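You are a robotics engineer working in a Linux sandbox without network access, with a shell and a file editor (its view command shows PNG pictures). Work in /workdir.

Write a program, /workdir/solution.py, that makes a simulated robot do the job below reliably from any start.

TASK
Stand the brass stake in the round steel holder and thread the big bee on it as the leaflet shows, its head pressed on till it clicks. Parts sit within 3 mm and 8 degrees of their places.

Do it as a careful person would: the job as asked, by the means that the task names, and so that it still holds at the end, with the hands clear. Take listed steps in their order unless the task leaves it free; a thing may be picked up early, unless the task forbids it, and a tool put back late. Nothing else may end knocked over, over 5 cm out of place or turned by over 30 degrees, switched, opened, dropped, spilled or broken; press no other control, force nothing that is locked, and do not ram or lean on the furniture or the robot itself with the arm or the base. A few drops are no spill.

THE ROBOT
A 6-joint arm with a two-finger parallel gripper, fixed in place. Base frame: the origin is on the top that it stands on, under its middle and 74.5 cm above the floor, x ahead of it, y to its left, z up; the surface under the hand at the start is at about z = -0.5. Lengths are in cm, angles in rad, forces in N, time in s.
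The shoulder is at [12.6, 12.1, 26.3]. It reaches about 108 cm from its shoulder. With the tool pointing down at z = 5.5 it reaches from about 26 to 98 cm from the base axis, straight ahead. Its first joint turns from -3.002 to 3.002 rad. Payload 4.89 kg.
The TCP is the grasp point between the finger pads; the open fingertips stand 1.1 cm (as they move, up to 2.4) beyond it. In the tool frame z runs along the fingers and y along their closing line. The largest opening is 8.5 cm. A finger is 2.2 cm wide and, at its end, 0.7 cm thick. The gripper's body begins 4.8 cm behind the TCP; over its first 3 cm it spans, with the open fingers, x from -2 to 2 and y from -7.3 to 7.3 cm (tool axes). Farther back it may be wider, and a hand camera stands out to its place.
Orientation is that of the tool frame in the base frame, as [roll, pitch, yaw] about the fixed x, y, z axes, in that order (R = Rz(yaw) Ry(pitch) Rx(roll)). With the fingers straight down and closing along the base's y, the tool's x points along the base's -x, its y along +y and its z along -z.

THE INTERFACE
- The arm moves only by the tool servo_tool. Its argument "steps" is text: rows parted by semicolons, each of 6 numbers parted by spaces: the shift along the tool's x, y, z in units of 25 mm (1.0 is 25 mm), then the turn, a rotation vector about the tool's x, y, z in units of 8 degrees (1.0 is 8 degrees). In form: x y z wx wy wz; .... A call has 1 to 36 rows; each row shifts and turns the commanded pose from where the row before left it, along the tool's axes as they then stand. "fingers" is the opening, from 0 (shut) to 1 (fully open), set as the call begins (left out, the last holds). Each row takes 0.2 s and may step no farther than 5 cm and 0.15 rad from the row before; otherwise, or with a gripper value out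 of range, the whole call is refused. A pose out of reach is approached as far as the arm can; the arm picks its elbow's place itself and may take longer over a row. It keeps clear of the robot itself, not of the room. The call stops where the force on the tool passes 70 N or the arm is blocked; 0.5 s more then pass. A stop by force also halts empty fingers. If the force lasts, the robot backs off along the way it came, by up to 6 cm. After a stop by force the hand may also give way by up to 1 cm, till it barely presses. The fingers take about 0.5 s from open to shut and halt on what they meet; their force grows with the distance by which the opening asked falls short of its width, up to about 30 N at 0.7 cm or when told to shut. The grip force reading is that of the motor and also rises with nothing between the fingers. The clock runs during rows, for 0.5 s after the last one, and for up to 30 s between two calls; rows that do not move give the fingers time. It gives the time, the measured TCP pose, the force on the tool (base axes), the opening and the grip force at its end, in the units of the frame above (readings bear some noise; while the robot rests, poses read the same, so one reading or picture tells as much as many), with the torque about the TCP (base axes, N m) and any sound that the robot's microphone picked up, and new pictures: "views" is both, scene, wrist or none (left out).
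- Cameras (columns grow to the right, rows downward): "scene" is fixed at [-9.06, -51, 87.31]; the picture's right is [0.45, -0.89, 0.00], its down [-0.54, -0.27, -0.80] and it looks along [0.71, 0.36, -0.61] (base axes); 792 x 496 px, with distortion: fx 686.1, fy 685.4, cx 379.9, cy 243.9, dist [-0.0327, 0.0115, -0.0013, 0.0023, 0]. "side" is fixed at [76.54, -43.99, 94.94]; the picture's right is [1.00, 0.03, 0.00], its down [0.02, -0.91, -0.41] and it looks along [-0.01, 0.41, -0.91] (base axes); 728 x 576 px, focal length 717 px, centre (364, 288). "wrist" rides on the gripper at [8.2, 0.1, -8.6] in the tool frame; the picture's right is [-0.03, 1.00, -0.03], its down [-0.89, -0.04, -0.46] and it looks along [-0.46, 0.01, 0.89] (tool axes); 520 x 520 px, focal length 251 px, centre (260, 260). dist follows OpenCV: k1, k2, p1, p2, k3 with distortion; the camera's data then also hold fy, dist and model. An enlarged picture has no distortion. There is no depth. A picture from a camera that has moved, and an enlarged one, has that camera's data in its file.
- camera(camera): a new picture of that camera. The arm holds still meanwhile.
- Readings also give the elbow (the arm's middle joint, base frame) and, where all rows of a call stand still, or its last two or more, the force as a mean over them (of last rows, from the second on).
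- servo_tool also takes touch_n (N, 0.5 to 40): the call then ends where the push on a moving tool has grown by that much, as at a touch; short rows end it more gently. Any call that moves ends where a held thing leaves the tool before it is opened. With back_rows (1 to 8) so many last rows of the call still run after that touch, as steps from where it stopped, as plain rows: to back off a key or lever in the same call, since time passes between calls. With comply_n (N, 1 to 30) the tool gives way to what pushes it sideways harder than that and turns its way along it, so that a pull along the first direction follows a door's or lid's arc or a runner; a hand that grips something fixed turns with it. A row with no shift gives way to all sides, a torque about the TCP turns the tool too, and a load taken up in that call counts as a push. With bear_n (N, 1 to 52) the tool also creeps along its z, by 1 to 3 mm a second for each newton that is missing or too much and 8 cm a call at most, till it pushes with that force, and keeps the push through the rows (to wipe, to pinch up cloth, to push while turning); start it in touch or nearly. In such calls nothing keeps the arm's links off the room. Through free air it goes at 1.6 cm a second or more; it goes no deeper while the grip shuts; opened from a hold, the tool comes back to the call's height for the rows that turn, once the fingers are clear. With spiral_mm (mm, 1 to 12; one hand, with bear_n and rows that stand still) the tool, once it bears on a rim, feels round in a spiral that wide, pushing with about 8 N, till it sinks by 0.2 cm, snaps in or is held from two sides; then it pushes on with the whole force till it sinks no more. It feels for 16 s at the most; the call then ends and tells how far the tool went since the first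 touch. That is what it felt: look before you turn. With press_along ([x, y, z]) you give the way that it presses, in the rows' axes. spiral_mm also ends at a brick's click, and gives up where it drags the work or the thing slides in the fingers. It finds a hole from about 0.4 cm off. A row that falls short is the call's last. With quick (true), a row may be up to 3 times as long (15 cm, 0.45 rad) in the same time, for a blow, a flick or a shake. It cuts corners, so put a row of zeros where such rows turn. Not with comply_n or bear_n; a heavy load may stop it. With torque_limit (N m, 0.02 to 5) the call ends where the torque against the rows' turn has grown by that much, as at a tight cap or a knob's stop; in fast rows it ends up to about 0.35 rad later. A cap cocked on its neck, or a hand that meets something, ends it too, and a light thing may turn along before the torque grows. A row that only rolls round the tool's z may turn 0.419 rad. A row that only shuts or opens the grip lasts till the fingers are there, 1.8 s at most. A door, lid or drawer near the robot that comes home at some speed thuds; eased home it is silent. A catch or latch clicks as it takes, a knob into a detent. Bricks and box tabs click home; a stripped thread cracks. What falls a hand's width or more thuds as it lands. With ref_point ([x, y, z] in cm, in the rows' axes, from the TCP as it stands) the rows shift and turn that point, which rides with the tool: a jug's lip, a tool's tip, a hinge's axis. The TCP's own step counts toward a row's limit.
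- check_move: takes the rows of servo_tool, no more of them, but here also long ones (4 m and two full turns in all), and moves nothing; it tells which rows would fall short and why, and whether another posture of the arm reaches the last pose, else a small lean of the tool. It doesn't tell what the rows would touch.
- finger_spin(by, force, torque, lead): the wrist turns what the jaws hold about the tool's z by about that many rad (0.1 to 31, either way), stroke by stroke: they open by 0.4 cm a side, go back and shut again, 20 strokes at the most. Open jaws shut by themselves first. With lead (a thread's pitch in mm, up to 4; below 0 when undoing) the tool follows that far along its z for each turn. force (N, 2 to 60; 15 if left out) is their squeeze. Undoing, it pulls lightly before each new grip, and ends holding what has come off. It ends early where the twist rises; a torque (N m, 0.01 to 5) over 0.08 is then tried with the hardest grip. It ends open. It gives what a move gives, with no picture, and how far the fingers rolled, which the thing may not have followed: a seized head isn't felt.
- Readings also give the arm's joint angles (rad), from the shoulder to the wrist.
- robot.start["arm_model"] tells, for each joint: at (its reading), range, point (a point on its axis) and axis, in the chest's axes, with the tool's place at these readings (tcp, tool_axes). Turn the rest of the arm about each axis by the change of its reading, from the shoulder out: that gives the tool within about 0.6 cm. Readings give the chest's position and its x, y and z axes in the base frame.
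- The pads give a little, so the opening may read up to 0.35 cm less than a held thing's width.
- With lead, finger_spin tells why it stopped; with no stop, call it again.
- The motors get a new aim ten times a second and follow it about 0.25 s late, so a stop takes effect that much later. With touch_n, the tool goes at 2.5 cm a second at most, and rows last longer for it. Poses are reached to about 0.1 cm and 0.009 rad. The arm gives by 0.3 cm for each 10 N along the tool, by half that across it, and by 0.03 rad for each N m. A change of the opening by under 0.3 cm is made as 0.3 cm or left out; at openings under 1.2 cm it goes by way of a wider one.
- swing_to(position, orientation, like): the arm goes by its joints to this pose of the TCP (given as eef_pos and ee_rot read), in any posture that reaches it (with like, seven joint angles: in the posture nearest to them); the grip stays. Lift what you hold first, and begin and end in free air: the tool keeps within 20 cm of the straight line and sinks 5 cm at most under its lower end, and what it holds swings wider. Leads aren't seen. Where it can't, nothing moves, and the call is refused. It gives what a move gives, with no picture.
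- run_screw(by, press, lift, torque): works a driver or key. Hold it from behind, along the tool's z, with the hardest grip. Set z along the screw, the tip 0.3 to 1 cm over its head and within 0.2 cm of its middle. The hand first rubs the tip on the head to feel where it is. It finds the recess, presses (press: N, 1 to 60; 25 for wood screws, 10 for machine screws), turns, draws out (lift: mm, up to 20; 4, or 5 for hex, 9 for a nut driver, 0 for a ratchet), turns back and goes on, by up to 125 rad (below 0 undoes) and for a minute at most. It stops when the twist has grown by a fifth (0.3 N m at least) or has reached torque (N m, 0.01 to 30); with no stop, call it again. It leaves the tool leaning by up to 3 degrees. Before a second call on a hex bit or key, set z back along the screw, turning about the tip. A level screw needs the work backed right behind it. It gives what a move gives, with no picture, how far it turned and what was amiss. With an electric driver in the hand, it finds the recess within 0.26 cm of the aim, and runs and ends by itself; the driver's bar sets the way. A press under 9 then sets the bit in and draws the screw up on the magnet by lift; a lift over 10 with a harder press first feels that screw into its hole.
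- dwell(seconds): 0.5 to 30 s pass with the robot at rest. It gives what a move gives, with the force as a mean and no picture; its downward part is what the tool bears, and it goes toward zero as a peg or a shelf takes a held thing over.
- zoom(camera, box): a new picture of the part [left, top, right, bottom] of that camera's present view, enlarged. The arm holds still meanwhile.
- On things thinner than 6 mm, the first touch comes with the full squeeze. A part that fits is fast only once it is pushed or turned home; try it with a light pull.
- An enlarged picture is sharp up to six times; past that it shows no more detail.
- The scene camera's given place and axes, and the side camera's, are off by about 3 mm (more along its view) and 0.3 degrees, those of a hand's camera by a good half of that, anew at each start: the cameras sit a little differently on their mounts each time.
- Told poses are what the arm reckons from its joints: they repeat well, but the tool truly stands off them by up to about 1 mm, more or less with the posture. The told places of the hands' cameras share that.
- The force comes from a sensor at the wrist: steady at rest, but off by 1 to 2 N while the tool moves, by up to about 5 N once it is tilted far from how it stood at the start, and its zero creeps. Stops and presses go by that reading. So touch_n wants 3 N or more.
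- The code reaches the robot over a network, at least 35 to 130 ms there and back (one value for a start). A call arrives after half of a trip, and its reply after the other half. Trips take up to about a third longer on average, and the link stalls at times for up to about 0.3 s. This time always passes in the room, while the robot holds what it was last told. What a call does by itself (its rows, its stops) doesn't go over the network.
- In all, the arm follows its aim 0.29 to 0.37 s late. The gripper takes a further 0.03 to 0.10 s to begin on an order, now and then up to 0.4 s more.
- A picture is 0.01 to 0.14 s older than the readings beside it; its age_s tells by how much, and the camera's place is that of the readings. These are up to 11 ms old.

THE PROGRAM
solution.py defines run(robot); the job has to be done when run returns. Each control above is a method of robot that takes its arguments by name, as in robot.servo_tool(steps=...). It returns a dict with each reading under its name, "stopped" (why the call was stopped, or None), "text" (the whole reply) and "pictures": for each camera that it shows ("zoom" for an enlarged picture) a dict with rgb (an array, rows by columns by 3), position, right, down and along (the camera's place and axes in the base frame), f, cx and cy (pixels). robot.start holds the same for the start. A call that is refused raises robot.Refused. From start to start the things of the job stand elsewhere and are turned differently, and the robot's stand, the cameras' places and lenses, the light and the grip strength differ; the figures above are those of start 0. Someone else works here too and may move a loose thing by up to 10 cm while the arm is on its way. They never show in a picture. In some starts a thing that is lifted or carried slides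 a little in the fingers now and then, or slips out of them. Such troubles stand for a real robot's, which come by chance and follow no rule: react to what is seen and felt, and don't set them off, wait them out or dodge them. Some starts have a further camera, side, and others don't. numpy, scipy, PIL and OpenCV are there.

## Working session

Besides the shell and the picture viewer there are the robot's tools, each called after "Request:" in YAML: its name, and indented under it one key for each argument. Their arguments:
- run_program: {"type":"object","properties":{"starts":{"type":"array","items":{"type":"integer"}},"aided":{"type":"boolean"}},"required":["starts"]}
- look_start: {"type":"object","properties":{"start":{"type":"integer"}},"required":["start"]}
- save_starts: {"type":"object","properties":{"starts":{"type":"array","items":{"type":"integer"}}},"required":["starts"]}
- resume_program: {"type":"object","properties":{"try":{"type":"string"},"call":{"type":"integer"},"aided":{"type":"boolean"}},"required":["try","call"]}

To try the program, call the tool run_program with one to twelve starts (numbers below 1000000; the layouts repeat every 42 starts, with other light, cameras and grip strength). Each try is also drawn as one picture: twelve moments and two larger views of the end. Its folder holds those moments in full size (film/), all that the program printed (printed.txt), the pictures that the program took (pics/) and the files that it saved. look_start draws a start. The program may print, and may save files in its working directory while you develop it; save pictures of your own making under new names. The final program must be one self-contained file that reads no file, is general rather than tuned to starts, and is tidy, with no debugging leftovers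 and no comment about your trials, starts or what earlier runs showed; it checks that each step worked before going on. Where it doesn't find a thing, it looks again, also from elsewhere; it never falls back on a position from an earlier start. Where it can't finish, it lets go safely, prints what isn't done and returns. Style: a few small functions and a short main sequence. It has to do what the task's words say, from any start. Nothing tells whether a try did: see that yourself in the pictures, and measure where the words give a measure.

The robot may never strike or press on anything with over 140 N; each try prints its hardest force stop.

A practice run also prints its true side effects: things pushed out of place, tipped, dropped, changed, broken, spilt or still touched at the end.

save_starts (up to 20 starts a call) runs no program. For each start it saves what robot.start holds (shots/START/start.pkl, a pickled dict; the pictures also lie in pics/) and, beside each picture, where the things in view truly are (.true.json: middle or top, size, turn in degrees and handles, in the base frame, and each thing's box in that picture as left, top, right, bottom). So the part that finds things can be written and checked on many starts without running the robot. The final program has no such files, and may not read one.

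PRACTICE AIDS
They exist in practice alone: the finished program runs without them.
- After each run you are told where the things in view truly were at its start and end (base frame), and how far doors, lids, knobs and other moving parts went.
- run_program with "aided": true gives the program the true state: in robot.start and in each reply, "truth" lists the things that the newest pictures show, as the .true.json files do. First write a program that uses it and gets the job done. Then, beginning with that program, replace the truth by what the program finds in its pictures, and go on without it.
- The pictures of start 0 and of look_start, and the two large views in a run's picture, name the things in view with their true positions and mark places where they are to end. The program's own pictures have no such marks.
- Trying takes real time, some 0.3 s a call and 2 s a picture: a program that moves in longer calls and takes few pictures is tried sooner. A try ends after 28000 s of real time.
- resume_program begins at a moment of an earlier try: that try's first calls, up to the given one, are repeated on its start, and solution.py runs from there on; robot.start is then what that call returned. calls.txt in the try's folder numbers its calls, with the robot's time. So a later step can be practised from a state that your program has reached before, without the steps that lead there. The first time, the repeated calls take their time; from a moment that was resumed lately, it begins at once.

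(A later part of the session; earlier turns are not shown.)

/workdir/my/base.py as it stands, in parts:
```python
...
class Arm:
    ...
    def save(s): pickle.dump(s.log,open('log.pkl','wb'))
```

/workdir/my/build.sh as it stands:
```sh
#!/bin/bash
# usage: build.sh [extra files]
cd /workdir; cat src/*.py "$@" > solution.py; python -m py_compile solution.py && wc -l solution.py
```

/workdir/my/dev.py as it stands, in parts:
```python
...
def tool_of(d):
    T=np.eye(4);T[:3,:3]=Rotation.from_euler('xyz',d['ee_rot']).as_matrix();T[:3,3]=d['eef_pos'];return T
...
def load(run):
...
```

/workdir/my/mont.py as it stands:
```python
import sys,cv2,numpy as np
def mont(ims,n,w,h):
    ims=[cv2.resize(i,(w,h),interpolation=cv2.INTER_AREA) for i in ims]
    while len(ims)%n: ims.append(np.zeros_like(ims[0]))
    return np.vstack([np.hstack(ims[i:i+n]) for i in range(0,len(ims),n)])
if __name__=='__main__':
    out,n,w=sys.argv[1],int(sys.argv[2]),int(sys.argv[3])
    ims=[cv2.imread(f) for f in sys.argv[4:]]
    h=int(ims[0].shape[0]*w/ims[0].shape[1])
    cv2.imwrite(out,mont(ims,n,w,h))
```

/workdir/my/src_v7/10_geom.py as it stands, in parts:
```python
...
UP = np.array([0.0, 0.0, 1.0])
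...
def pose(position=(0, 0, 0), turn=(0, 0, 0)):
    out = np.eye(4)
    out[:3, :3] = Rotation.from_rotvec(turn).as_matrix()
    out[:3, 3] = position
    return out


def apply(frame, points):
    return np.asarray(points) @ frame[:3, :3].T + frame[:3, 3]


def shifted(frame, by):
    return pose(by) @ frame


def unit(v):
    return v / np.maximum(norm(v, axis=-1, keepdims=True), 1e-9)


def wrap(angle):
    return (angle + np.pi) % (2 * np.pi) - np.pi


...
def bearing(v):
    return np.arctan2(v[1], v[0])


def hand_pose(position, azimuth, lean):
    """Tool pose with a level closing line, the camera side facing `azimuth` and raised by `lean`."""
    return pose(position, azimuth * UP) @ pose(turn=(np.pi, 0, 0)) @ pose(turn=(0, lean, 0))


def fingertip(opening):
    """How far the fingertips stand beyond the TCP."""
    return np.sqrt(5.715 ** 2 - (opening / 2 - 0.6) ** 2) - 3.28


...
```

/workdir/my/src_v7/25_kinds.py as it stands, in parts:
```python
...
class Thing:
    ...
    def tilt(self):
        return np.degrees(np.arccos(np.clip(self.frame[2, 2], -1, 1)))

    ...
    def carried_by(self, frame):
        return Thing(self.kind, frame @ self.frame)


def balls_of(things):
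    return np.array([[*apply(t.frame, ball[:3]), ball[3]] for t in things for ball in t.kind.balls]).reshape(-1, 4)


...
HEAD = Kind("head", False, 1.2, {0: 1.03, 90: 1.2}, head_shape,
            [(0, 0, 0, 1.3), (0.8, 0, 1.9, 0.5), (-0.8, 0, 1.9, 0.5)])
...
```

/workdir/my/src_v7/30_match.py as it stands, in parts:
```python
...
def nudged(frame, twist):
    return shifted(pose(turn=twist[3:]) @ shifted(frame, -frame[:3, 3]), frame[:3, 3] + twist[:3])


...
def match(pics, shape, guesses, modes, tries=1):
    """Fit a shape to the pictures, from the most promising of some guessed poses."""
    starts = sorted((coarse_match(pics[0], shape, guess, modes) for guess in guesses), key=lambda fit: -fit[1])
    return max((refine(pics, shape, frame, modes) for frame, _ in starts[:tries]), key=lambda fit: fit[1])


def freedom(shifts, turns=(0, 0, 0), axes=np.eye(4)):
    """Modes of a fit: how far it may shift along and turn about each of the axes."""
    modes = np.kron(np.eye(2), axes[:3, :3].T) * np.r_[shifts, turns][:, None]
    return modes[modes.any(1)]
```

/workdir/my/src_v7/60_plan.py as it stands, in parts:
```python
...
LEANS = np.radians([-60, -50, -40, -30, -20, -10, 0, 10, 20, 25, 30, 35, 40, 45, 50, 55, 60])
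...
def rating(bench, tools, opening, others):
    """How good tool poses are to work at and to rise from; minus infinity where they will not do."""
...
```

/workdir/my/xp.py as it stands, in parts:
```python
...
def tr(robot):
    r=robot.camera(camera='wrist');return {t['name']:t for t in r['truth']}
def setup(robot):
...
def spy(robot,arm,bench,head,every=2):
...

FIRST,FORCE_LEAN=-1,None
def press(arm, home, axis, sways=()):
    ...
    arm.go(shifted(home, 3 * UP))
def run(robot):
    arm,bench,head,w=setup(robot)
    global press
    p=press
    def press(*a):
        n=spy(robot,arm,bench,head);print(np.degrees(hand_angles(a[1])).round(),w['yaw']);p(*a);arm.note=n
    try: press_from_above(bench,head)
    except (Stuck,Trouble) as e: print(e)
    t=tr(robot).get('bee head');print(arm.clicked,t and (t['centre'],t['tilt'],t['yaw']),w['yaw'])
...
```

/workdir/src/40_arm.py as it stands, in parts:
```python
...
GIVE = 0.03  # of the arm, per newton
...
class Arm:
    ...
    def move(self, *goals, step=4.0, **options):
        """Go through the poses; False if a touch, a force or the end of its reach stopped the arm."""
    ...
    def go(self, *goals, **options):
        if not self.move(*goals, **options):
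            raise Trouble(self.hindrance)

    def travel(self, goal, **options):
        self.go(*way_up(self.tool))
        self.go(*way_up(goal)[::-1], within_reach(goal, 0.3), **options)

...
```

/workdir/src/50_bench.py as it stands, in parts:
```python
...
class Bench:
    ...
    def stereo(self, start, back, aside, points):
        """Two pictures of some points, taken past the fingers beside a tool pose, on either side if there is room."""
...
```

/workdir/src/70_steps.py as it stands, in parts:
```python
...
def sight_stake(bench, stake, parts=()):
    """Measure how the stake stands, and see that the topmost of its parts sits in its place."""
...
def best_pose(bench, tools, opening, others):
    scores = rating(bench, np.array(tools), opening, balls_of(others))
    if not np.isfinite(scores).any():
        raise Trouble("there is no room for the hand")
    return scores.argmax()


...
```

Request:
resume_program:
  try: "032_start209"
  call: 248
  aided: true

```text
start 209: the program ran to its end; ended at 507 s after 86 calls; force stops 0; side effects: none; picture: runs/036_start209/film.png
truly, at the start (base frame, cm): round steel holder middle [100.5, -16.7, 1.6], turned -147.0 degrees; brass stake middle [88.3, -11.4, 8.5], turned -2.0 degrees; tapered tail bead middle [90.7, -5.7, 0.9], turned 1.0 degrees; flat bead middle [79.7, -3.3, 0.5], turned 60.0 degrees; flat bead middle [61.7, -22.5, 0.5], turned 124.0 degrees; flat bead middle [69.1, -16.5, 0.5], turned -170.0 degrees; pair of large wings middle [66.5, -5.4, 0.5], turned -66.0 degrees; barrel bead middle [78.1, -14.0, 0.7], turned -35.0 degrees; bee head middle [75.2, -24.6, 1.1], turned 170.0 degrees; cutter leaflet middle [39.3, 22.3, 13.2], turned -11.0 degrees; round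 punch middle [26.8, 8.1, 2.9], turned -11.0 degrees; round punch middle [25.9, 3.6, 2.9], turned -11.0 degrees; can strip middle [41.7, 3.1, 1.2], turned -16.0 degrees; strip rest middle [41.7, 3.1, 0.5], turned -16.0 degrees; round punch middle [25.0, -0.9, 2.9], turned -11.0 degrees; punch stand middle [24.5, -3.2, 0.7], turned -11.0 degrees
truly, at the end (base frame, cm): round steel holder middle [100.6, -16.7, 1.6], turned -147.0 degrees; brass stake middle [100.6, -16.9, 8.5], turned -9.0 degrees; tapered tail bead middle [100.6, -16.9, 8.5], turned 77.0 degrees; flat bead middle [100.7, -17.0, 10.0], turned -146.0 degrees; flat bead middle [100.7, -17.0, 11.1], turned -66.0 degrees; flat bead middle [100.7, -17.1, 12.2], turned 4.0 degrees; pair of large wings middle [100.2, -17.7, 13.4], turned 142.0 degrees; barrel bead middle [100.8, -17.1, 14.7], turned 130.0 degrees; bee head middle [94.9, -23.7, 4.3], turned 34.0 degrees; wooden stake rest middle [88.1, -11.5, 1.4], turned 33.0 degrees; bee leaflet middle [87.6, 12.0, 13.2], turned -14.0 degrees
5] [-0.  0. 24.] 0.76  
[ 0.23  0.47 19.96] [-0.  1. 24.] 0.76   bee [ 0.1  0.2 17.1] t24 y139 bar [-0.5  0.1 14.1] t2 y130 rou [0.  0.  1.1] t0 y-147
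[ 0.03  0.47 19.97] [ 0.  1. 24.] 0.76  
[-0.04  0.42 19.94] [ 0.  1. 25.] 0.76   bee [-0.2  0.2 17.1] t24 y139 bar [-0.8  0.1 14.1] t3 y130 rou [0.  0.  1.1] t0 y-147
[-0.18  0.41 19.95] [ 2.  1. 25.] 0.76  
[-0.28  0.39 19.94] [ 2.  1. 24.] 0.76   bee [-0.4  0.2 17.1] t23 y139 bar [-1.   0.1 14.1] t4 y130 rou [0.  0.  1.1] t0 y-147
[-0.45  0.4  19.93] [ 4.  0. 24.] 0.76  
[-0.49  0.41 19.94] [ 6.  0. 25.] 0.76   bee [-0.6  0.1 17.1] t23 y139 bar [-1.1  0.1 14.1] t5 y130 rou [0.  0.  1.1] t0 y-147
[-0.57  0.38 19.95] [ 7.  0. 25.] 0.76  
[-0.75  0.35 19.96] [ 7.  0. 25.] 0.76   bee [-0.9  0.1 17.1] t22 y139 bar [-1.3  0.  14.1] t5 y130 rou [-0.1 -0.1  1.2] t1 y-147
[-0.93  0.4  19.99] [ 7.  0. 24.] 0.76  
[-0.77  0.4  19.97] [ 6. -0. 25.] 0.76   bee [-0.8  0.2 17.1] t22 y139 bar [-1.3  0.  14.1] t6 y130 rou [-0.1 -0.1  1.2] t1 y-147
[-0.59  0.38 19.95] [ 6.  0. 25.] 0.76  
[-0.52  0.4  19.95] [ 5.  0. 25.] 0.76   bee [-0.6  0.1 17.1] t22 y139 bar [-1.1  0.1 14.1] t5 y130 rou [-0.1 -0.1  1.1] t0 y-147
[-0.42  0.38 19.93] [ 4.  1. 24.] 0.76  
[-0.33  0.44 19.93] [ 3.  0. 24.] 0.76   bee [-0.5  0.2 17.1] t23 y139 bar [-1.   0.1 14.1] t4 y130 rou [-0.1 -0.1  1.1] t0 y-147
[-0.3   0.44 19.93] [ 2.  1. 25.] 0.76  
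[-0.29  0.43 19.93] [ 2.  0. 27.] 0.76   bee [-0.4  0.2 17.1] t23 y139 bar [-1.   0.1 14.1] t4 y130 rou [-0.1 -0.1  1.1] t0 y-147
[-0.27  0.39 19.92] [ 2.  1. 30.] 0.76  
[-0.28  0.38 19.92] [ 2.  1. 31.] 0.76   bee [-0.4  0.2 17.1] t23 y139 bar [-1.   0.1 14.1] t4 y130 rou [-0.1 -0.1  1.1] t0 y-147
[-0.3   0.35 19.91] [ 3.  1. 34.] 0.76  
[-0.34  0.34 19.91] [ 3.  1. 35.] 0.76   bee [-0.5  0.1 17.1] t23 y139 bar [-1.  -0.1 14.1] t4 y130 rou [-0.1 -0.1  1.1] t0 y-147
[-0.33  0.36 19.9 ] [ 3.  1. 38.] 0.76  
[-0.37  0.31 19.9 ] [ 4.  1. 40.] 0.76   bee [-0.5  0.  17.1] t24 y139 bar [-1.  -0.1 14.1] t4 y130 rou [-0.1 -0.1  1.1] t0 y-147
[-0.37  0.32 19.89] [ 4.  1. 42.] 0.76  
[-0.36  0.33 19.89] [ 4.  1. 44.] 0.76   bee [-0.5  0.  17.1] t24 y139 bar [-1.   0.  14.1] t4 y130 rou [-0.1 -0.1  1.1] t0 y-147
[-0.37  0.32 19.88] [ 4.  1. 47.] 0.76  
[-0.32  0.37 19.92] [ 4.  0. 21.] 0.76   bee [-0.5  0.1 17.1] t25 y139 bar [-1.   0.  14.1] t4 y130 rou [-0.1 -0.1  1.1] t0 y-147
stopped in row 2: the held thing left the tool; the commanded pose is now the measured one
False ([95.0, -23.0, 3.6], 115, -6.0) 139.0
```

```bash
cd /workdir; python - <<'E'
s=open('my/xp.py').read()
i=s.index('FIRST,FORCE_LEAN');j=s.index('def run(robot)')
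s=s[:i]+'''OPEN,FORCE_LEAN=2.1,None
def press(arm, home, axis, sways=()):
    unloaded, arm.clicked, touch, sways = arm.reply["wrist_force"][2], False, None, list(sways)
    arm.move(home, touch_n=4)
    for _ in range(30):
        push, left = arm.reply["wrist_force"][2] - unloaded, (arm.tool - home)[:3, 3] @ axis
        clicked = arm.clicked
        enough = left < -0.8 or (push > 9 if clicked else push > 30)
        step = 1.3 * GIVE * max(push, 0) * axis if enough else -0.15 * axis
        arm.move(shifted(arm.tool, step), **(dict(fingers=3.9/8.5) if enough else dict(fingers=0) if push>7 else {}))
        if enough and arm.clicked == clicked:
            return
def press_from_above(bench, head):
    arm = bench.arm
    sight_stake(bench, bench.stake, [head.carried_by(pose(0.5 * UP))])
    crown = bench.stake.frame @ head.frame @ pose(0.55 * UP)
    homes = crown @ [hand_pose((0, 0, 0), turn + off, lean) @ pose((0, 0, -fingertip(OPEN)))
                     for turn in (0, np.pi) for off in (0, -0.15, 0.15) for lean in (LEANS if FORCE_LEAN is None else np.radians([FORCE_LEAN]))]
    home = homes[best_pose(bench, homes, 1, bench.things)]
    arm.travel(shifted(home, 2.5 * UP), fingers=OPEN / 8.5)
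    press(arm, home, crown[:3, 2])
    arm.go(shifted(home, 3 * UP))
'''+s[j:]
open('my/xp.py','w').write(s)
E
my/build.sh my/xp.py
```

```text
1358 solution.py
```

Request:
resume_program:
  try: "032_start209"
  call: 248
  aided: true

```text
start 209: the program ran to its end; ended at 471 s after 40 calls; force stops 0; side effects: none; picture: runs/037_start209/film.png
truly, at the start (base frame, cm): round steel holder middle [100.5, -16.7, 1.6], turned -147.0 degrees; brass stake middle [88.3, -11.4, 8.5], turned -2.0 degrees; tapered tail bead middle [90.7, -5.7, 0.9], turned 1.0 degrees; flat bead middle [79.7, -3.3, 0.5], turned 60.0 degrees; flat bead middle [61.7, -22.5, 0.5], turned 124.0 degrees; flat bead middle [69.1, -16.5, 0.5], turned -170.0 degrees; pair of large wings middle [66.5, -5.4, 0.5], turned -66.0 degrees; barrel bead middle [78.1, -14.0, 0.7], turned -35.0 degrees; bee head middle [75.2, -24.6, 1.1], turned 170.0 degrees; cutter leaflet middle [39.3, 22.3, 13.2], turned -11.0 degrees; round punch middle [26.8, 8.1, 2.9], turned -11.0 degrees; round punch middle [25.9, 3.6, 2.9], turned -11.0 degrees; can strip middle [41.7, 3.1, 1.2], turned -16.0 degrees; strip rest middle [41.7, 3.1, 0.5], turned -16.0 degrees; round punch middle [25.0, -0.9, 2.9], turned -11.0 degrees; punch stand middle [24.5, -3.2, 0.7], turned -11.0 degrees
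truly, at the end (base frame, cm): round steel holder middle [100.5, -16.7, 1.6], turned -147.0 degrees; brass stake middle [100.4, -16.8, 8.5], turned -14.0 degrees; tapered tail bead middle [100.4, -16.9, 8.5], turned 72.0 degrees; flat bead middle [100.3, -16.9, 10.0], turned -151.0 degrees; flat bead middle [100.3, -16.9, 11.1], turned -71.0 degrees; flat bead middle [100.3, -16.9, 12.2], turned -2.0 degrees; pair of large wings middle [99.7, -17.5, 13.4], turned 135.0 degrees; barrel bead middle [100.2, -17.0, 14.7], turned 123.0 degrees; bee head middle [87.1, -23.4, 1.1], turned 162.0 degrees; wooden stake rest middle [88.1, -11.5, 1.4], turned 33.0 degrees; bee leaflet middle [87.6, 12.0, 13.2], turned -14.0 degrees
[-41.  19.] 139.0
[ 0.57  0.5  19.36] [ 0. -0.  4.] 1.99   bee [-0.4  0.5 17.3] t5 y139 bar [-0.5  0.3 14.2] t3 y127 rou [0.  0.  1.1] t0 y-147
[ 0.56  0.48 19.35] [ 1. -0.  5.] 1.99  
[ 0.55  0.45 19.35] [ 1. -0.  7.] 1.99   bee [-0.5  0.4 17.2] t5 y139 bar [-0.5  0.3 14.2] t3 y127 rou [0.  0.  1.1] t0 y-147
[ 0.56  0.49 19.34] [ 1. -0. 10.] 1.99  
[ 0.6   0.37 19.62] [ 2. -0. 15.] 0.4   bee [-0.7  0.3 17.1] t10 y138 bar [-1.   0.2 14.1] t4 y125 rou [0.  0.  1.1] t0 y-147
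[ 0.58  0.36 19.61] [ 3. -0. 16.] 0.4  
[ 0.52  0.35 19.59] [ 3. -0. 19.] 0.4   bee [-0.8  0.2 17.1] t10 y138 bar [-1.   0.2 14.1] t4 y125 rou [0.  0.  1.1] t0 y-147
[ 0.5   0.33 19.59] [ 3. -0. 21.] 0.4  
[ 0.56  0.32 19.58] [ 2. -0. 23.] 0.4   bee [-0.8  0.2 17.1] t10 y138 bar [-1.   0.1 14.1] t4 y125 rou [0.  0.  1.1] t0 y-147
[ 0.5   0.29 19.57] [ 3. -0. 25.] 0.4  
[ 0.49  0.32 19.57] [ 3. -0. 28.] 0.4   bee [-0.8  0.2 17.1] t10 y138 bar [-1.   0.1 14.1] t4 y126 rou [0.  0.  1.1] t0 y-147
[ 0.52  0.3  19.56] [ 3. -0. 29.] 0.4  
[ 0.48  0.32 19.56] [ 3. -0. 30.] 0.4   bee [-0.8  0.2 17.1] t10 y138 bar [-1.   0.1 14.1] t4 y126 rou [0.  0.  1.1] t0 y-147
[ 0.53  0.43 18.6 ] [-0. -0.  0.] 3.88 thud  bee [10.7 12.6  1.3] t64 y-8 bar [ 0.   0.4 14.2] t2 y123 rou [0.  0.  1.1] t0 y-147
False ([87.0, -23.4, 1.1], 90, 162.0) 139.0
```

```bash
cd /workdir; python - <<'E'
s=open('my/xp.py').read()
i=s.index('OPEN,FORCE_LEAN');j=s.index('def run(robot)')
s=s[:i]+'''FORCE_LEAN=None
def sight_perched(bench, head):
    """The pose of a head that sits on the stake's tip, where it may have tipped."""
    guess = bench.stake.frame @ shifted(head.frame, PERCH * UP)
    pics = bench.stereo(bench.arm.tool, 2, 5.5, guess[:3, 3])
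    seen, _ = match(pics, skull_shape, [guess], freedom((1, 1, 0.3)))
    seen, quality = match(pics, head_shape, [seen @ pose(turn=(a, b, 0)) for a in (-0.15, 0, 0.15) for b in (-0.3, -0.15, 0, 0.15, 0.3)],
                          np.roll(freedom((0.1, 0.1, 0.1), (0.1, 0.1, 0.15)), 3, 0), tries=15)
    return seen, quality
PERCH=0.55
def press(arm, home, axis, unloaded):
    for _ in range(30):
        push, left = arm.reply["wrist_force"][2] - unloaded, (arm.tool - home)[:3, 3] @ axis
        clicked = arm.clicked
        enough = left < -0.8 or (push > 9 if clicked else push > 30)
        step = 1.6 * GIVE * max(push, 0) * axis if enough else -0.15 * axis
        arm.move(shifted(arm.tool, step))
        if enough and arm.clicked == clicked:
            return
def press_from_above(bench, head):
    arm = bench.arm
    seen, q = sight_perched(bench, head)
    t=tr(arm.robot)['bee head'];print('seen',apply(seen,.62*UP),'tilt %.0f q %.2f'%(Thing(HEAD,seen).tilt(),q),'true',t['centre'],t['tilt'],t['yaw'])
    tip, stake = apply(seen, -PERCH * UP), bench.stake.frame
    stake = bench.stake.frame = nudged(stake, np.r_[0, 0, 0, np.cross(stake[:3, 2], unit(tip - stake[:3, 3]))])
    straight = stake @ head.frame
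    pitch = straight[:3, 0] @ seen[:3, 2];print('pitch %.0f'%np.degrees(pitch))
    tipped = straight @ pose(turn=(0, pitch, 0))
    grips = np.array([hand_pose((1.1 + PERCH) * UP, turn, lean) @ pose((0.9 * np.sign(lean), 0, -fingertip(1)))
                     for turn in (0, np.pi) for lean in (LEANS if FORCE_LEAN is None else np.radians([FORCE_LEAN]))])
    grip = grips[sum(rating(bench, f @ grips, 1, balls_of(bench.things)) for f in (straight, tipped)).argmax()]
    arm.travel(shifted(tipped @ grip, 2 * UP), fingers=1 / 8.5)
    n=spy(arm.robot,arm,bench,head,1);print(np.degrees(hand_angles(tipped@grip)).round())
    unloaded = arm.reply["wrist_force"][2]
    arm.move(shifted(tipped @ grip, -0.1 * UP), touch_n=4)
    arm.grip(0)
    arm.move(straight @ inv(tipped) @ arm.tool)
    press(arm, straight @ pose(-PERCH*UP) @ grip, straight[:3, 2], unloaded)
    arm.grip(2)
    arm.note=n
    arm.go(shifted(arm.tool, 3 * UP))
def run(robot):
    arm,bench,head,w=setup(robot)
    try: press_from_above(bench,head)
    except (Stuck,Trouble) as e: print(e)
    T=tr(robot);t=T.get('bee head');print(arm.clicked,t and (t['centre'],t['tilt'],t['yaw']),w['yaw'],T[w['name']]['yaw'])
def hand_angles(tool):
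    return wrap(bearing(tool[:3, 1]) + np.pi / 2), np.arctan2(tool[2, 0], -tool[2, 2])
'''
open('my/xp.py','w').write(s)
E
my/build.sh my/xp.py
```

```text
1373 solution.py
```

Request:
resume_program:
  try: "032_start209"
  call: 248
  aided: true

```text
start 209: the program ran to its end; ended at 485 s after 61 calls; force stops 0; side effects: none; picture: runs/038_start209/film.png
truly, at the start (base frame, cm): round steel holder middle [100.5, -16.7, 1.6], turned -147.0 degrees; brass stake middle [88.3, -11.4, 8.5], turned -2.0 degrees; tapered tail bead middle [90.7, -5.7, 0.9], turned 1.0 degrees; flat bead middle [79.7, -3.3, 0.5], turned 60.0 degrees; flat bead middle [61.7, -22.5, 0.5], turned 124.0 degrees; flat bead middle [69.1, -16.5, 0.5], turned -170.0 degrees; pair of large wings middle [66.5, -5.4, 0.5], turned -66.0 degrees; barrel bead middle [78.1, -14.0, 0.7], turned -35.0 degrees; bee head middle [75.2, -24.6, 1.1], turned 170.0 degrees; cutter leaflet middle [39.3, 22.3, 13.2], turned -11.0 degrees; round punch middle [26.8, 8.1, 2.9], turned -11.0 degrees; round punch middle [25.9, 3.6, 2.9], turned -11.0 degrees; can strip middle [41.7, 3.1, 1.2], turned -16.0 degrees; strip rest middle [41.7, 3.1, 0.5], turned -16.0 degrees; round punch middle [25.0, -0.9, 2.9], turned -11.0 degrees; punch stand middle [24.5, -3.2, 0.7], turned -11.0 degrees
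truly, at the end (base frame, cm): round steel holder middle [100.5, -16.7, 1.6], turned -147.0 degrees; brass stake middle [100.6, -16.9, 8.5], turned -12.0 degrees; tapered tail bead middle [100.6, -17.0, 8.5], turned 74.0 degrees; flat bead middle [100.6, -17.0, 10.0], turned -149.0 degrees; flat bead middle [100.6, -17.1, 11.1], turned -69.0 degrees; flat bead middle [100.6, -17.1, 12.2], turned 0.0 degrees; pair of large wings middle [100.1, -17.8, 13.4], turned 139.0 degrees; barrel bead middle [100.6, -17.2, 14.7], turned 127.0 degrees; bee head middle [100.5, -17.2, 17.4], turned 139.0 degrees; wooden stake rest middle [88.1, -11.5, 1.4], turned 33.0 degrees; bee leaflet middle [87.6, 12.0, 13.2], turned -14.0 degrees
 0.  -0.   1.1] t0 y-147
[-0.09  0.5  20.28] [1. 0. 3.] 0.4   bee [-0.4  0.5 17.3] t4 y139 bar [-0.5  0.3 14.2] t3 y126 rou [ 0.  -0.   1.1] t0 y-147
[-0.14  0.5  20.28] [1. 0. 4.] 0.4   bee [-0.5  0.4 17.3] t4 y139 bar [-0.6  0.4 14.2] t3 y126 rou [ 0.  -0.   1.1] t0 y-147
[-0.11  0.51 20.27] [ 1. -0.  8.] 0.4   bee [-0.5  0.5 17.3] t5 y139 bar [-0.6  0.4 14.2] t3 y126 rou [ 0.  -0.   1.1] t0 y-147
[-0.13  0.47 20.27] [0. 0. 9.] 0.4   bee [-0.5  0.4 17.3] t5 y139 bar [-0.5  0.3 14.2] t3 y126 rou [ 0.  -0.   1.1] t0 y-147
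[-0.16  0.54 20.26] [ 1. -0. 12.] 0.4   bee [-0.5  0.5 17.2] t5 y139 bar [-0.6  0.4 14.1] t3 y126 rou [ 0.  -0.   1.1] t0 y-147
[-0.17  0.47 20.26] [ 1.  0. 14.] 0.4   bee [-0.5  0.3 17.2] t5 y139 bar [-0.6  0.3 14.1] t3 y126 rou [ 0.  -0.   1.1] t0 y-147
[-0.14  0.48 20.23] [ 1.  0. 15.] 0.4   bee [-0.5  0.4 17.2] t5 y139 bar [-0.5  0.3 14.1] t3 y126 rou [ 0.  -0.   1.1] t0 y-147
[-0.1   0.48 20.17] [ 0.  0. 16.] 0.4   bee [-0.5  0.4 17.2] t5 y139 bar [-0.5  0.3 14.1] t3 y126 rou [ 0.  -0.   1.1] t0 y-147
[-0.15  0.45 20.1 ] [ 1. -0. 18.] 0.4   bee [-0.5  0.3 17.1] t6 y139 bar [-0.6  0.3 14.1] t3 y126 rou [ 0.  -0.   1.1] t0 y-147
[-0.16  0.43 20.08] [ 1.  0. 20.] 0.4   bee [-0.5  0.3 17.1] t6 y139 bar [-0.6  0.3 14.1] t3 y126 rou [ 0.  -0.   1.1] t0 y-147
[-0.18  0.4  20.07] [ 1.  0. 22.] 0.4   bee [-0.5  0.3 17.1] t6 y139 bar [-0.7  0.2 14.1] t3 y126 rou [ 0.  -0.   1.1] t0 y-147
[-0.18  0.43 20.06] [ 1.  1. 23.] 0.4   bee [-0.5  0.3 17.1] t6 y139 bar [-0.6  0.3 14.1] t3 y126 rou [ 0.  -0.   1.1] t0 y-147
[-0.16  0.46 20.05] [ 1.  0. 26.] 0.4   bee [-0.5  0.3 17.1] t7 y139 bar [-0.7  0.3 14.1] t3 y126 rou [ 0.  -0.   1.1] t0 y-147
[-0.18  0.43 20.05] [ 1.  0. 27.] 0.4   bee [-0.5  0.3 17.1] t7 y139 bar [-0.8  0.3 14.1] t3 y126 rou [ 0.  -0.   1.1] t0 y-147
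[-0.16  0.47 20.04] [ 1.  1. 29.] 0.4   bee [-0.5  0.3 17. ] t7 y139 bar [-0.7  0.3 14.1] t3 y126 rou [ 0.  -0.   1.1] t0 y-147
[-0.15  0.42 19.89] [ 1.  0. 28.] 0.4   bee [-0.5  0.3 16.9] t6 y139 bar [-0.6  0.3 14.1] t3 y127 rou [ 0.  -0.   1.1] t0 y-147
[-0.13  0.42 19.88] [ 1.  1. 31.] 0.4   bee [-0.5  0.3 16.9] t6 y139 bar [-0.6  0.3 14.1] t3 y127 rou [ 0.  -0.   1.1] t0 y-147
[-0.01  0.5  19.87] [ 1. -0. 11.] 0.4   bee [-0.4  0.5 16.9] t6 y139 bar [-0.5  0.3 14.2] t3 y127 rou [ 0.  -0.   1.1] t0 y-147
[ 0.03  0.52 19.91] [ 0. -1. -1.] 1.99   bee [-0.3  0.4 16.9] t5 y139 bar [-0.4  0.3 14.2] t2 y127 rou [ 0.  -0.   1.1] t0 y-147
False ([100.5, -17.2, 17.4], 5, 139.0) 139.0 139.0
```

```bash
cd /workdir; head -8 runs/038_start209/printed.txt; ls runs/038_start209/pics | grep png | head -40
```

```text
seen [100.29 -17.21  17.65] tilt 6 q 0.67 true [100.3, -17.2, 17.8] 6 139.0
pitch 6
[-41.  30.]
[ 0.35  0.53 20.15] [1. 0. 1.] 1.04   bee [-0.3  0.4 17.3] t9 y140 bar [-0.4  0.3 14.2] t2 y127 rou [ 0.  -0.   1.1] t0 y-147
[ 0.32  0.48 20.22] [ 1. -0.  2.] 0.4   bee [-0.3  0.4 17.3] t10 y139 bar [-0.5  0.3 14.2] t3 y126 rou [ 0.  -0.   1.1] t0 y-147
[-0.09  0.5  20.28] [1. 0. 3.] 0.4   bee [-0.4  0.5 17.3] t4 y139 bar [-0.5  0.3 14.2] t3 y126 rou [ 0.  -0.   1.1] t0 y-147
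[-0.14  0.5  20.28] [1. 0. 4.] 0.4   bee [-0.5  0.4 17.3] t4 y139 bar [-0.6  0.4 14.2] t3 y126 rou [ 0.  -0.   1.1] t0 y-147
[-0.11  0.51 20.27] [ 1. -0.  8.] 0.4   bee [-0.5  0.5 17.3] t5 y139 bar [-0.6  0.4 14.2] t3 y126 rou [ 0.  -0.   1.1] t0 y-147
292_wrist.png
293_scene.png
294_wrist.png
297_zoom.png
298_zoom.png
302_zoom.png
304_zoom.png
305_wrist.png
308_side.png
310_zoom.png
312_zoom.png
314_zoom.png
317_zoom.png
319_zoom.png
321_zoom.png
323_zoom.png
325_zoom.png
327_zoom.png
329_zoom.png
331_zoom.png
333_zoom.png
335_zoom.png
337_zoom.png
339_zoom.png
341_zoom.png
343_zoom.png
345_zoom.png
347_zoom.png
349_zoom.png
351_zoom.png
353_wrist.png
```

```bash
cd /workdir; python -c "
from PIL import Image
ims=[Image.open('runs/038_start209/pics/%s_zoom.png'%n).convert('RGB') for n in ('302','304','312','339')]
W=Image.new('RGB',(1500,1100))
for i,m in enumerate(ims): W.paste(m,(i%2*750,i//2*530))
W.save('my/o.png')"
```

```text
(no output)
```

View /workdir/my/o.png

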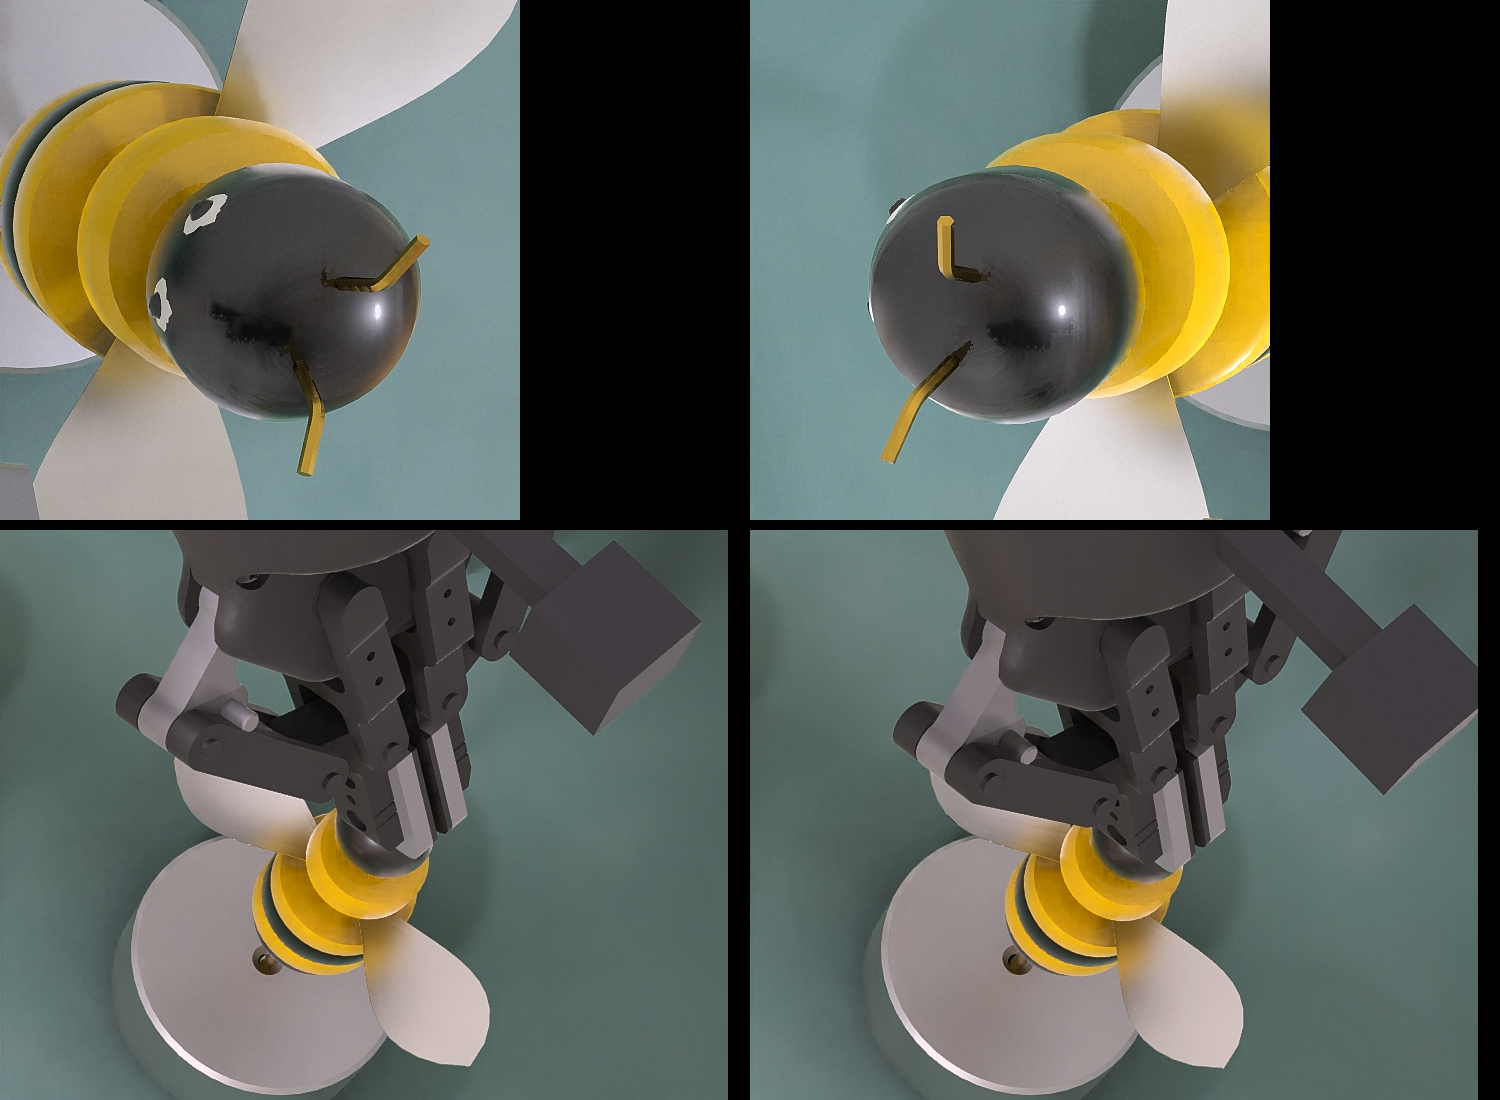

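```bash
cd /workdir; python - <<'E'
s=open('my/xp.py').read()
i=s.index('def press(arm');j=s.index('def press_from_above')
s=s[:i]+'''def press(arm, home, axis, unloaded, rocks):
    for _ in range(40):
        push, left = arm.reply["wrist_force"][2] - unloaded, (arm.tool - home)[:3, 3] @ axis
        clicked = arm.clicked
        enough = left < -0.8 or (push > 9 if clicked else push > 40)
        step = 1.6 * GIVE * max(push, 0) * axis if enough else -0.15 * axis
        arm.move(shifted(rocks.pop(0) @ arm.tool if rocks and push > 17 and not enough else arm.tool, step))
        if enough and arm.clicked == clicked:
            return
'''+s[j:]
s=s.replace("straight[:3, 2], unloaded)","straight[:3, 2], unloaded, [straight @ pose(turn=(0, -0.05 * np.sign(pitch) * a, 0)) @ inv(straight) for a in (1, 1, -3, -1, 5, 1, -4)])")
s=s.replace("head,1);","head,3);")
open('my/xp.py','w').write(s)
E
my/build.sh my/xp.py
```

```text
1373 solution.py
```

Request:
resume_program:
  try: "032_start209"
  call: 248
  aided: true

```text
start 209: the program ran to its end; ended at 472 s after 39 calls; force stops 0; side effects: none; picture: runs/039_start209/film.png
truly, at the start (base frame, cm): round steel holder middle [100.5, -16.7, 1.6], turned -147.0 degrees; brass stake middle [88.3, -11.4, 8.5], turned -2.0 degrees; tapered tail bead middle [90.7, -5.7, 0.9], turned 1.0 degrees; flat bead middle [79.7, -3.3, 0.5], turned 60.0 degrees; flat bead middle [61.7, -22.5, 0.5], turned 124.0 degrees; flat bead middle [69.1, -16.5, 0.5], turned -170.0 degrees; pair of large wings middle [66.5, -5.4, 0.5], turned -66.0 degrees; barrel bead middle [78.1, -14.0, 0.7], turned -35.0 degrees; bee head middle [75.2, -24.6, 1.1], turned 170.0 degrees; cutter leaflet middle [39.3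, 22.3, 13.2], turned -11.0 degrees; round punch middle [26.8, 8.1, 2.9], turned -11.0 degrees; round punch middle [25.9, 3.6, 2.9], turned -11.0 degrees; can strip middle [41.7, 3.1, 1.2], turned -16.0 degrees; strip rest middle [41.7, 3.1, 0.5], turned -16.0 degrees; round punch middle [25.0, -0.9, 2.9], turned -11.0 degrees; punch stand middle [24.5, -3.2, 0.7], turned -11.0 degrees
truly, at the end (base frame, cm): round steel holder middle [100.5, -16.7, 1.6], turned -147.0 degrees; brass stake middle [100.6, -16.9, 8.5], turned -13.0 degrees; tapered tail bead middle [100.6, -17.0, 8.5], turned 73.0 degrees; flat bead middle [100.6, -17.0, 10.0], turned -150.0 degrees; flat bead middle [100.6, -17.1, 11.1], turned -70.0 degrees; flat bead middle [100.6, -17.1, 12.2], turned -1.0 degrees; pair of large wings middle [100.0, -17.8, 13.4], turned 138.0 degrees; barrel bead middle [100.6, -17.2, 14.7], turned 126.0 degrees; bee head middle [100.6, -17.2, 17.2], turned 139.0 degrees; wooden stake rest middle [88.1, -11.5, 1.4], turned 33.0 degrees; bee leaflet middle [87.6, 12.0, 13.2], turned -14.0 degrees
seen [100.33 -17.18  17.64] tilt 7 q 0.73 true [100.3, -17.2, 17.8] 6 139.0
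pitch 7
[-41.  31.]
[ 0.3   0.5  20.17] [ 0. -0.  1.] 1.04   bee [-0.2  0.4 17.3] t9 y139 bar [-0.4  0.3 14.2] t2 y127 rou [ 0.  -0.   1.1] t0 y-147
[ 0.33  0.49 20.26] [ 0. -0.  2.] 0.4  
[-0.2   0.43 20.31] [ 1. -1.  3.] 0.4  
[-0.2   0.45 20.31] [ 0. -1.  4.] 0.4   bee [-0.4  0.3 17.3] t4 y139 bar [-0.5  0.2 14.2] t2 y127 rou [ 0.  -0.   1.1] t0 y-147
[-0.19  0.46 20.3 ] [-0. -0.  6.] 0.4  
[-0.21  0.4  20.3 ] [ 0. -0.  9.] 0.4  
[-0.23  0.46 20.31] [ 0. -1. 10.] 0.4   bee [-0.5  0.3 17.2] t5 y139 bar [-0.6  0.3 14.2] t3 y127 rou [ 0.  -0.   1.1] t0 y-147
[-0.25  0.41 20.28] [ 1.  0. 13.] 0.4  
[-0.2   0.44 20.21] [ 0.  0. 15.] 0.4  
[-0.24  0.37 20.19] [ 0. -0. 16.] 0.4   bee [-0.6  0.2 17.1] t5 y139 bar [-0.6  0.1 14.1] t3 y126 rou [ 0.  -0.   1.1] t0 y-147
[-0.24  0.38 20.15] [ 0.  0. 18.] 0.4  
[-0.45  0.46 19.71] [-0. -0. 15.] 0.4 snap  bee [-0.5  0.3 16.6] t3 y139 bar [-0.5  0.3 14.2] t3 y126 rou [ 0.  -0.   1.1] t0 y-147
[-0.38  0.5  19.72] [ 0. -1.  5.] 0.4   bee [-0.5  0.4 16.6] t3 y139 bar [-0.5  0.4 14.2] t3 y126 rou [ 0.  -0.   1.1] t0 y-147
[-0.35  0.5  19.72] [ 0. -1. -1.] 1.99  
True ([100.6, -17.2, 17.2], 2, 139.0) 139.0 138.0
```

Request:
resume_program:
  try: "032_start202"
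  call: 301
  aided: true

```text
start 202: the program ran to its end; ended at 537 s after 36 calls; force stops 0; side effects: none; picture: runs/040_start202/film.png
truly, at the start (base frame, cm): round steel holder middle [13.5, -90.3, 1.4], turned -45.0 degrees; brass stake middle [22.6, -75.2, 8.3], turned -43.0 degrees; tapered tail bead middle [14.1, -70.6, 0.7], turned 52.0 degrees; flat bead middle [30.3, -49.9, 0.3], turned 79.0 degrees; flat bead middle [33.4, -75.3, 0.3], turned 100.0 degrees; flat bead middle [24.1, -62.2, 0.3], turned -147.0 degrees; pair of large wings middle [7.6, -63.4, 0.3], turned -175.0 degrees; barrel bead middle [27.8, -69.2, 0.5], turned 124.0 degrees; bee head middle [16.1, -78.3, 0.9], turned -1.0 degrees; cutter leaflet middle [37.2, -23.5, 13.0], turned -76.0 degrees; can strip middle [20.6, -33.8, 0.9], turned -81.0 degrees; strip rest middle [20.6, -33.8, 0.3], turned -81.0 degrees; cutter die middle [12.8, -36.9, 2.2], turned -76.0 degrees; round punch middle [19.0, -18.3, 2.7], turned -76.0 degrees; round punch middle [14.5, -19.4, 2.7], turned -76.0 degrees; round punch middle [10.1, -20.5, 2.7], turned -76.0 degrees
truly, at the end (base frame, cm): round steel holder middle [13.5, -90.3, 1.4], turned -45.0 degrees; brass stake middle [13.6, -90.6, 8.3], turned -42.0 degrees; tapered tail bead middle [13.5, -90.6, 8.3], turned -63.0 degrees; flat bead middle [13.6, -90.8, 12.0], turned -88.0 degrees; flat bead middle [13.6, -90.7, 10.9], turned -33.0 degrees; flat bead middle [13.6, -90.7, 9.8], turned 95.0 degrees; pair of large wings middle [13.1, -91.4, 13.2], turned 140.0 degrees; barrel bead middle [13.6, -90.9, 14.5], turned -15.0 degrees; bee head middle [13.5, -90.9, 17.1], turned 141.0 degrees; wooden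 stake rest middle [22.6, -75.2, 1.2], turned -86.0 degrees; thumb nut middle [9.3, -57.9, 0.4], turned 7.0 degrees; thumb nut middle [16.7, -56.5, 0.4], turned -8.0 degrees; bee leaflet middle [48.1, -66.2, 13.0], turned -75.0 degrees
seen [ 13.2  -90.93  17.41] tilt 15 q 0.43 true [13.2, -91.0, 17.5] 12 138.0
pitch 9
[-41.  28.]
[ 0.17  0.51 20.25] [0. 0. 3.] 1.05   bee [-0.2  0.4 17.3] t10 y139 bar [-0.4  0.3 14.2] t2 y-15 rou [-0.   0.   1.1] t0 y-45
[ 0.19  0.53 20.3 ] [1. 0. 3.] 0.4  
[-0.42  0.48 20.37] [1. 1. 4.] 0.4  
[-0.42  0.53 20.36] [1. 0. 7.] 0.4   bee [-0.4  0.5 17.3] t6 y141 bar [-0.5  0.3 14.1] t3 y-15 rou [-0.   0.   1.1] t0 y-45
[-0.41  0.5  20.35] [1. 1. 8.] 0.4  
[-0.4   0.52 20.29] [ 0.  0. 10.] 0.4  
[-0.41  0.55 20.25] [-0.  0. 12.] 0.4   bee [-0.4  0.5 17.2] t6 y141 bar [-0.5  0.3 14.1] t3 y-15 rou [-0.   0.   1.1] t0 y-45
[-0.45  0.58 20.21] [ 0.  1. 14.] 0.4  
[-0.45  0.55 19.81] [ 1.  1. 10.] 0.4 snap  bee [-0.4  0.5 16.7] t6 y141 bar [-0.5  0.4 14.1] t2 y-15 rou [-0.   0.   1.1] t0 y-45
[-0.39  0.51 19.82] [0. 1. 3.] 0.4   bee [-0.4  0.5 16.7] t5 y141 bar [-0.4  0.3 14.2] t2 y-15 rou [-0.   0.   1.1] t0 y-45
[-0.51  0.47 19.7 ] [ 0. -0. -0.] 2.01  
True ([13.5, -90.9, 17.1], 5, 141.0) 139.0 140.0
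```

```bash
cd /workdir/my; cat > ft.py <<'E'
from dev import *
for d in sorted(glob.glob('/workdir/runs/'+sys.argv[1]+'/rec.pkl')):
    L=pickle.load(open(d,'rb'));T={}
    for n,k,r in L:
        for t in r.get('truth') or []: T[t['name']]=t
    h,w,s=T['bee head'],T['pair of large wings'],T['brass stake']
    top=any(abs(k.get('fingers',9)-1/8.5)<1e-6 for n,k,r in L)
    print('%s%s h%d w%d s%d dy%d'%(d[14:17]+':'+d[23:-8],'T'*top,h['tilt'],w['tilt'],s['tilt'],(h['yaw']-w['yaw']+180)%360-180),end=' | ')
E
python ft.py '0[23]*'
```

```text
020:1 h2 w2 s2 dy-1 | 020:14 h2 w2 s2 dy0 | 020:5 h2 w2 s2 dy0 | 020:50001 h2 w2 s2 dy1 | 020:6 h1 w1 s1 dy1 | 020:7 h2 w2 s2 dy0 | 021:11 h3 w2 s2 dy3 | 021:15 h90 w0 s2 dy-53 | 021:16 h115 w2 s2 dy95 | 021:18T h2 w2 s2 dy1 | 021:19 h2 w2 s2 dy0 | 021:20T h2 w2 s2 dy2 | 021:21T h2 w2 s2 dy-1 | 021:22 h2 w2 s2 dy1 | 021:24 h36 w1 s1 dy57 | 021:25 h2 w2 s2 dy1 | 022:15 h90 w0 s1 dy-60 | 022:16T h3 w2 s2 dy-3 | 022:24 h2 w2 s2 dy0 | 022:26 h2 w2 s2 dy1 | 022:27 h2 w2 s2 dy0 | 022:6 h1 w1 s1 dy1 | 023:15 h0 w0 s2 dy60 | 023:28 h2 w2 s2 dy0 | 023:29T h3 w2 s2 dy-10 | 023:30 h2 w2 s2 dy-1 | 023:31 h0 w0 s2 dy10 | 023:32 h3 w2 s2 dy0 | 023:33T h0 w2 s2 dy0 | 023:34 h90 w0 s1 dy174 | 026:15T h3 w2 s2 dy1 | 026:29T h2 w2 s2 dy0 | 026:31 h2 w2 s2 dy0 | 026:34 h2 w2 s2 dy-1 | 026:36T h3 w2 s2 dy1 | 026:37 h2 w2 s2 dy-1 | 026:38 h2 w2 s2 dy0 | 026:39T h2 w2 s2 dy-1 | 026:40 h2 w2 s2 dy0 | 026:41T h2 w2 s2 dy-7 | 027:100T h2 w2 s2 dy1 | 027:101 h3 w2 s2 dy0 | 027:102 h2 w2 s2 dy-2 | 027:103 h2 w2 s2 dy0 | 027:104 h6 w2 s2 dy3 | 027:105 h2 w2 s2 dy0 | 027:106T h2 w2 s2 dy0 | 027:107 h1 w1 s1 dy1 | 027:108 h3 w2 s2 dy0 | 027:109 h2 w2 s2 dy-4 | 027:110 h2 w2 s2 dy1 | 027:111 h2 w2 s2 dy0 | 028:126 h2 w2 s2 dy1 | 028:127 h2 w2 s2 dy1 | 028:128 h2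 w2 s2 dy-1 | 028:129 h3 w2 s2 dy2 | 028:130T h2 w2 s2 dy-2 | 028:131 h115 w2 s2 dy94 | 028:132 h90 w0 s1 dy-39 | 028:133 h2 w2 s2 dy1 | 028:134 h1 w2 s2 dy-2 | 028:135T h2 w2 s2 dy0 | 028:136 h3 w2 s2 dy0 | 028:138T h2 w2 s2 dy-1 | 029:131 h3 w2 s2 dy0 | 030:112T h3 w2 s2 dy0 | 030:113 h2 w2 s2 dy0 | 030:114T h1 w1 s2 dy1 | 030:115 h3 w2 s2 dy1 | 030:116 h2 w2 s2 dy1 | 030:117T h3 w3 s2 dy-1 | 030:118 h2 w2 s2 dy0 | 030:119 h2 w2 s2 dy0 | 030:120 h2 w2 s2 dy-4 | 030:121 h3 w2 s2 dy1 | 030:122 h2 w2 s2 dy4 | 030:132 h3 w3 s2 dy1 | 031:109 h2 w2 s2 dy1 | 031:113 h3 w2 s2 dy0 | 031:123 h1 w2 s2 dy1 | 031:124 h2 w2 s2 dy2 | 031:125 h2 w2 s2 dy0 | 031:137 h2 w2 s2 dy0 | 031:139 h2 w2 s2 dy1 | 031:140 h2 w2 s2 dy2 | 031:141 h3 w3 s2 dy0 | 031:201T h2 w2 s2 dy-1 | 032:202T h90 w2 s2 dy37 | 032:209T h90 w2 s2 dy-23 | 
```

```bash
cd /workdir/my; cat > yw.py <<'E'
from dev import *
for run in sys.argv[1:]:
    L=pickle.load(open('/workdir/runs/'+run+'/rec.pkl','rb'));print(run)
    g=[i for i,(n,k,r) in enumerate(L) if k.get('fingers')==0 and r['grip_width']>2][-1]
    for i in range(g,len(L)):
        n,k,r=L[i];T={t['name']:t for t in r.get('truth') or []}
        if n=='servo_tool': tool=tool_of(r)
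        if 'fingers' in k or r.get('heard'): print('  ',i,k.get('fingers'),r.get('heard'),np.degrees(hand_angles(tool)).round())
        if n=='zoom': print('  ',i,*('%s y%d t%d'%(k[:6],T[k]['yaw'],T[k]['tilt']) for k in('bee head','pair of large wings','brass stake') if k in T))
E
python yw.py 023_start29 026_start41 027_start104 030_start120 030_start122
```

```text
023_start29
   257 0.0 None [113.  -0.]
   261 bee he y-81 t2 pair o y-81 t2 brass  y-95 t2
   263 bee he y-81 t2 pair o y-81 t2 brass  y-95 t2
   264 bee he y-81 t2 pair o y-81 t2 brass  y-95 t2
   278 0.44941176470588234 None [56.  2.]
   281 bee he y-91 t13 pair o y-83 t2 brass  y-97 t2
   283 bee he y-91 t13 pair o y-83 t2 brass  y-97 t2
   285 0.11764705882352941 None [99.  2.]
   297 None snap [100.   2.]
   299 0.4588235294117647 None [99.  2.]
   301 bee he y-92 t3 pair o y-82 t2 brass  y-96 t2
   303 bee he y-92 t3 pair o y-82 t2 brass  y-96 t2
026_start41
   258 0.0 None [-87.  20.]
   262 bee he y134 t3 pair o y135 t2 brass  y-12 t2
   264 bee he y131 t3 pair o y135 t2 brass  y-12 t2
   265 bee he y131 t3 pair o y135 t2 brass  y-12 t2
   280 0.45529411764705885 None [-38.  28.]
   283 bee he y129 t5 pair o y135 t2 brass  y-12 t2
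   285 bee he y129 t5 pair o y135 t2 brass  y-12 t2
   287 0.11764705882352941 None [-45.  24.]
   299 None snap [-45.  23.]
   301 0.4588235294117647 None [-45.  23.]
   303 bee he y130 t2 pair o y137 t2 brass  y-10 t2
   305 bee he y130 t2 pair o y137 t2 brass  y-10 t2
027_start104
   222 0.0 None [170.  -0.]
   226 bee he y160 t1 pair o y160 t2 brass  y-85 t2
   228 bee he y160 t1 pair o y160 t2 brass  y-85 t2
   229 bee he y160 t1 pair o y160 t2 brass  y-85 t2
   239 None snap [92. -0.]
   242 0.4588235294117647 None [93. -0.]
   245 bee he y163 t6 pair o y160 t2 brass  y-84 t2
   247 bee he y163 t6 pair o y160 t2 brass  y-84 t2
030_start120
   269 0.0 None [102.   0.]
   273 bee he y91 t2 pair o y91 t2 brass  y-104 t2
   275 bee he y91 t2 pair o y91 t2 brass  y-104 t2
   276 bee he y91 t2 pair o y91 t2 brass  y-104 t2
   285 None snap [27.  2.]
   289 0.4541176470588235 None [27.  2.]
   292 bee he y87 t2 pair o y91 t2 brass  y-104 t2
   294 bee he y87 t2 pair o y91 t2 brass  y-104 t2
030_start122
   220 0.0 None [-95.  -0.]
   224 bee he y83 t2 pair o y81 t2 brass  y115 t2
   226 bee he y83 t2 pair o y81 t2 brass  y115 t2
   227 bee he y83 t2 pair o y81 t2 brass  y115 t2
   234 None snap [-138.    1.]
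   239 0.46 None [-138.    1.]
   242 bee he y84 t2 pair o y80 t2 brass  y115 t2
   244 bee he y84 t2 pair o y80 t2 brass  y115 t2
```

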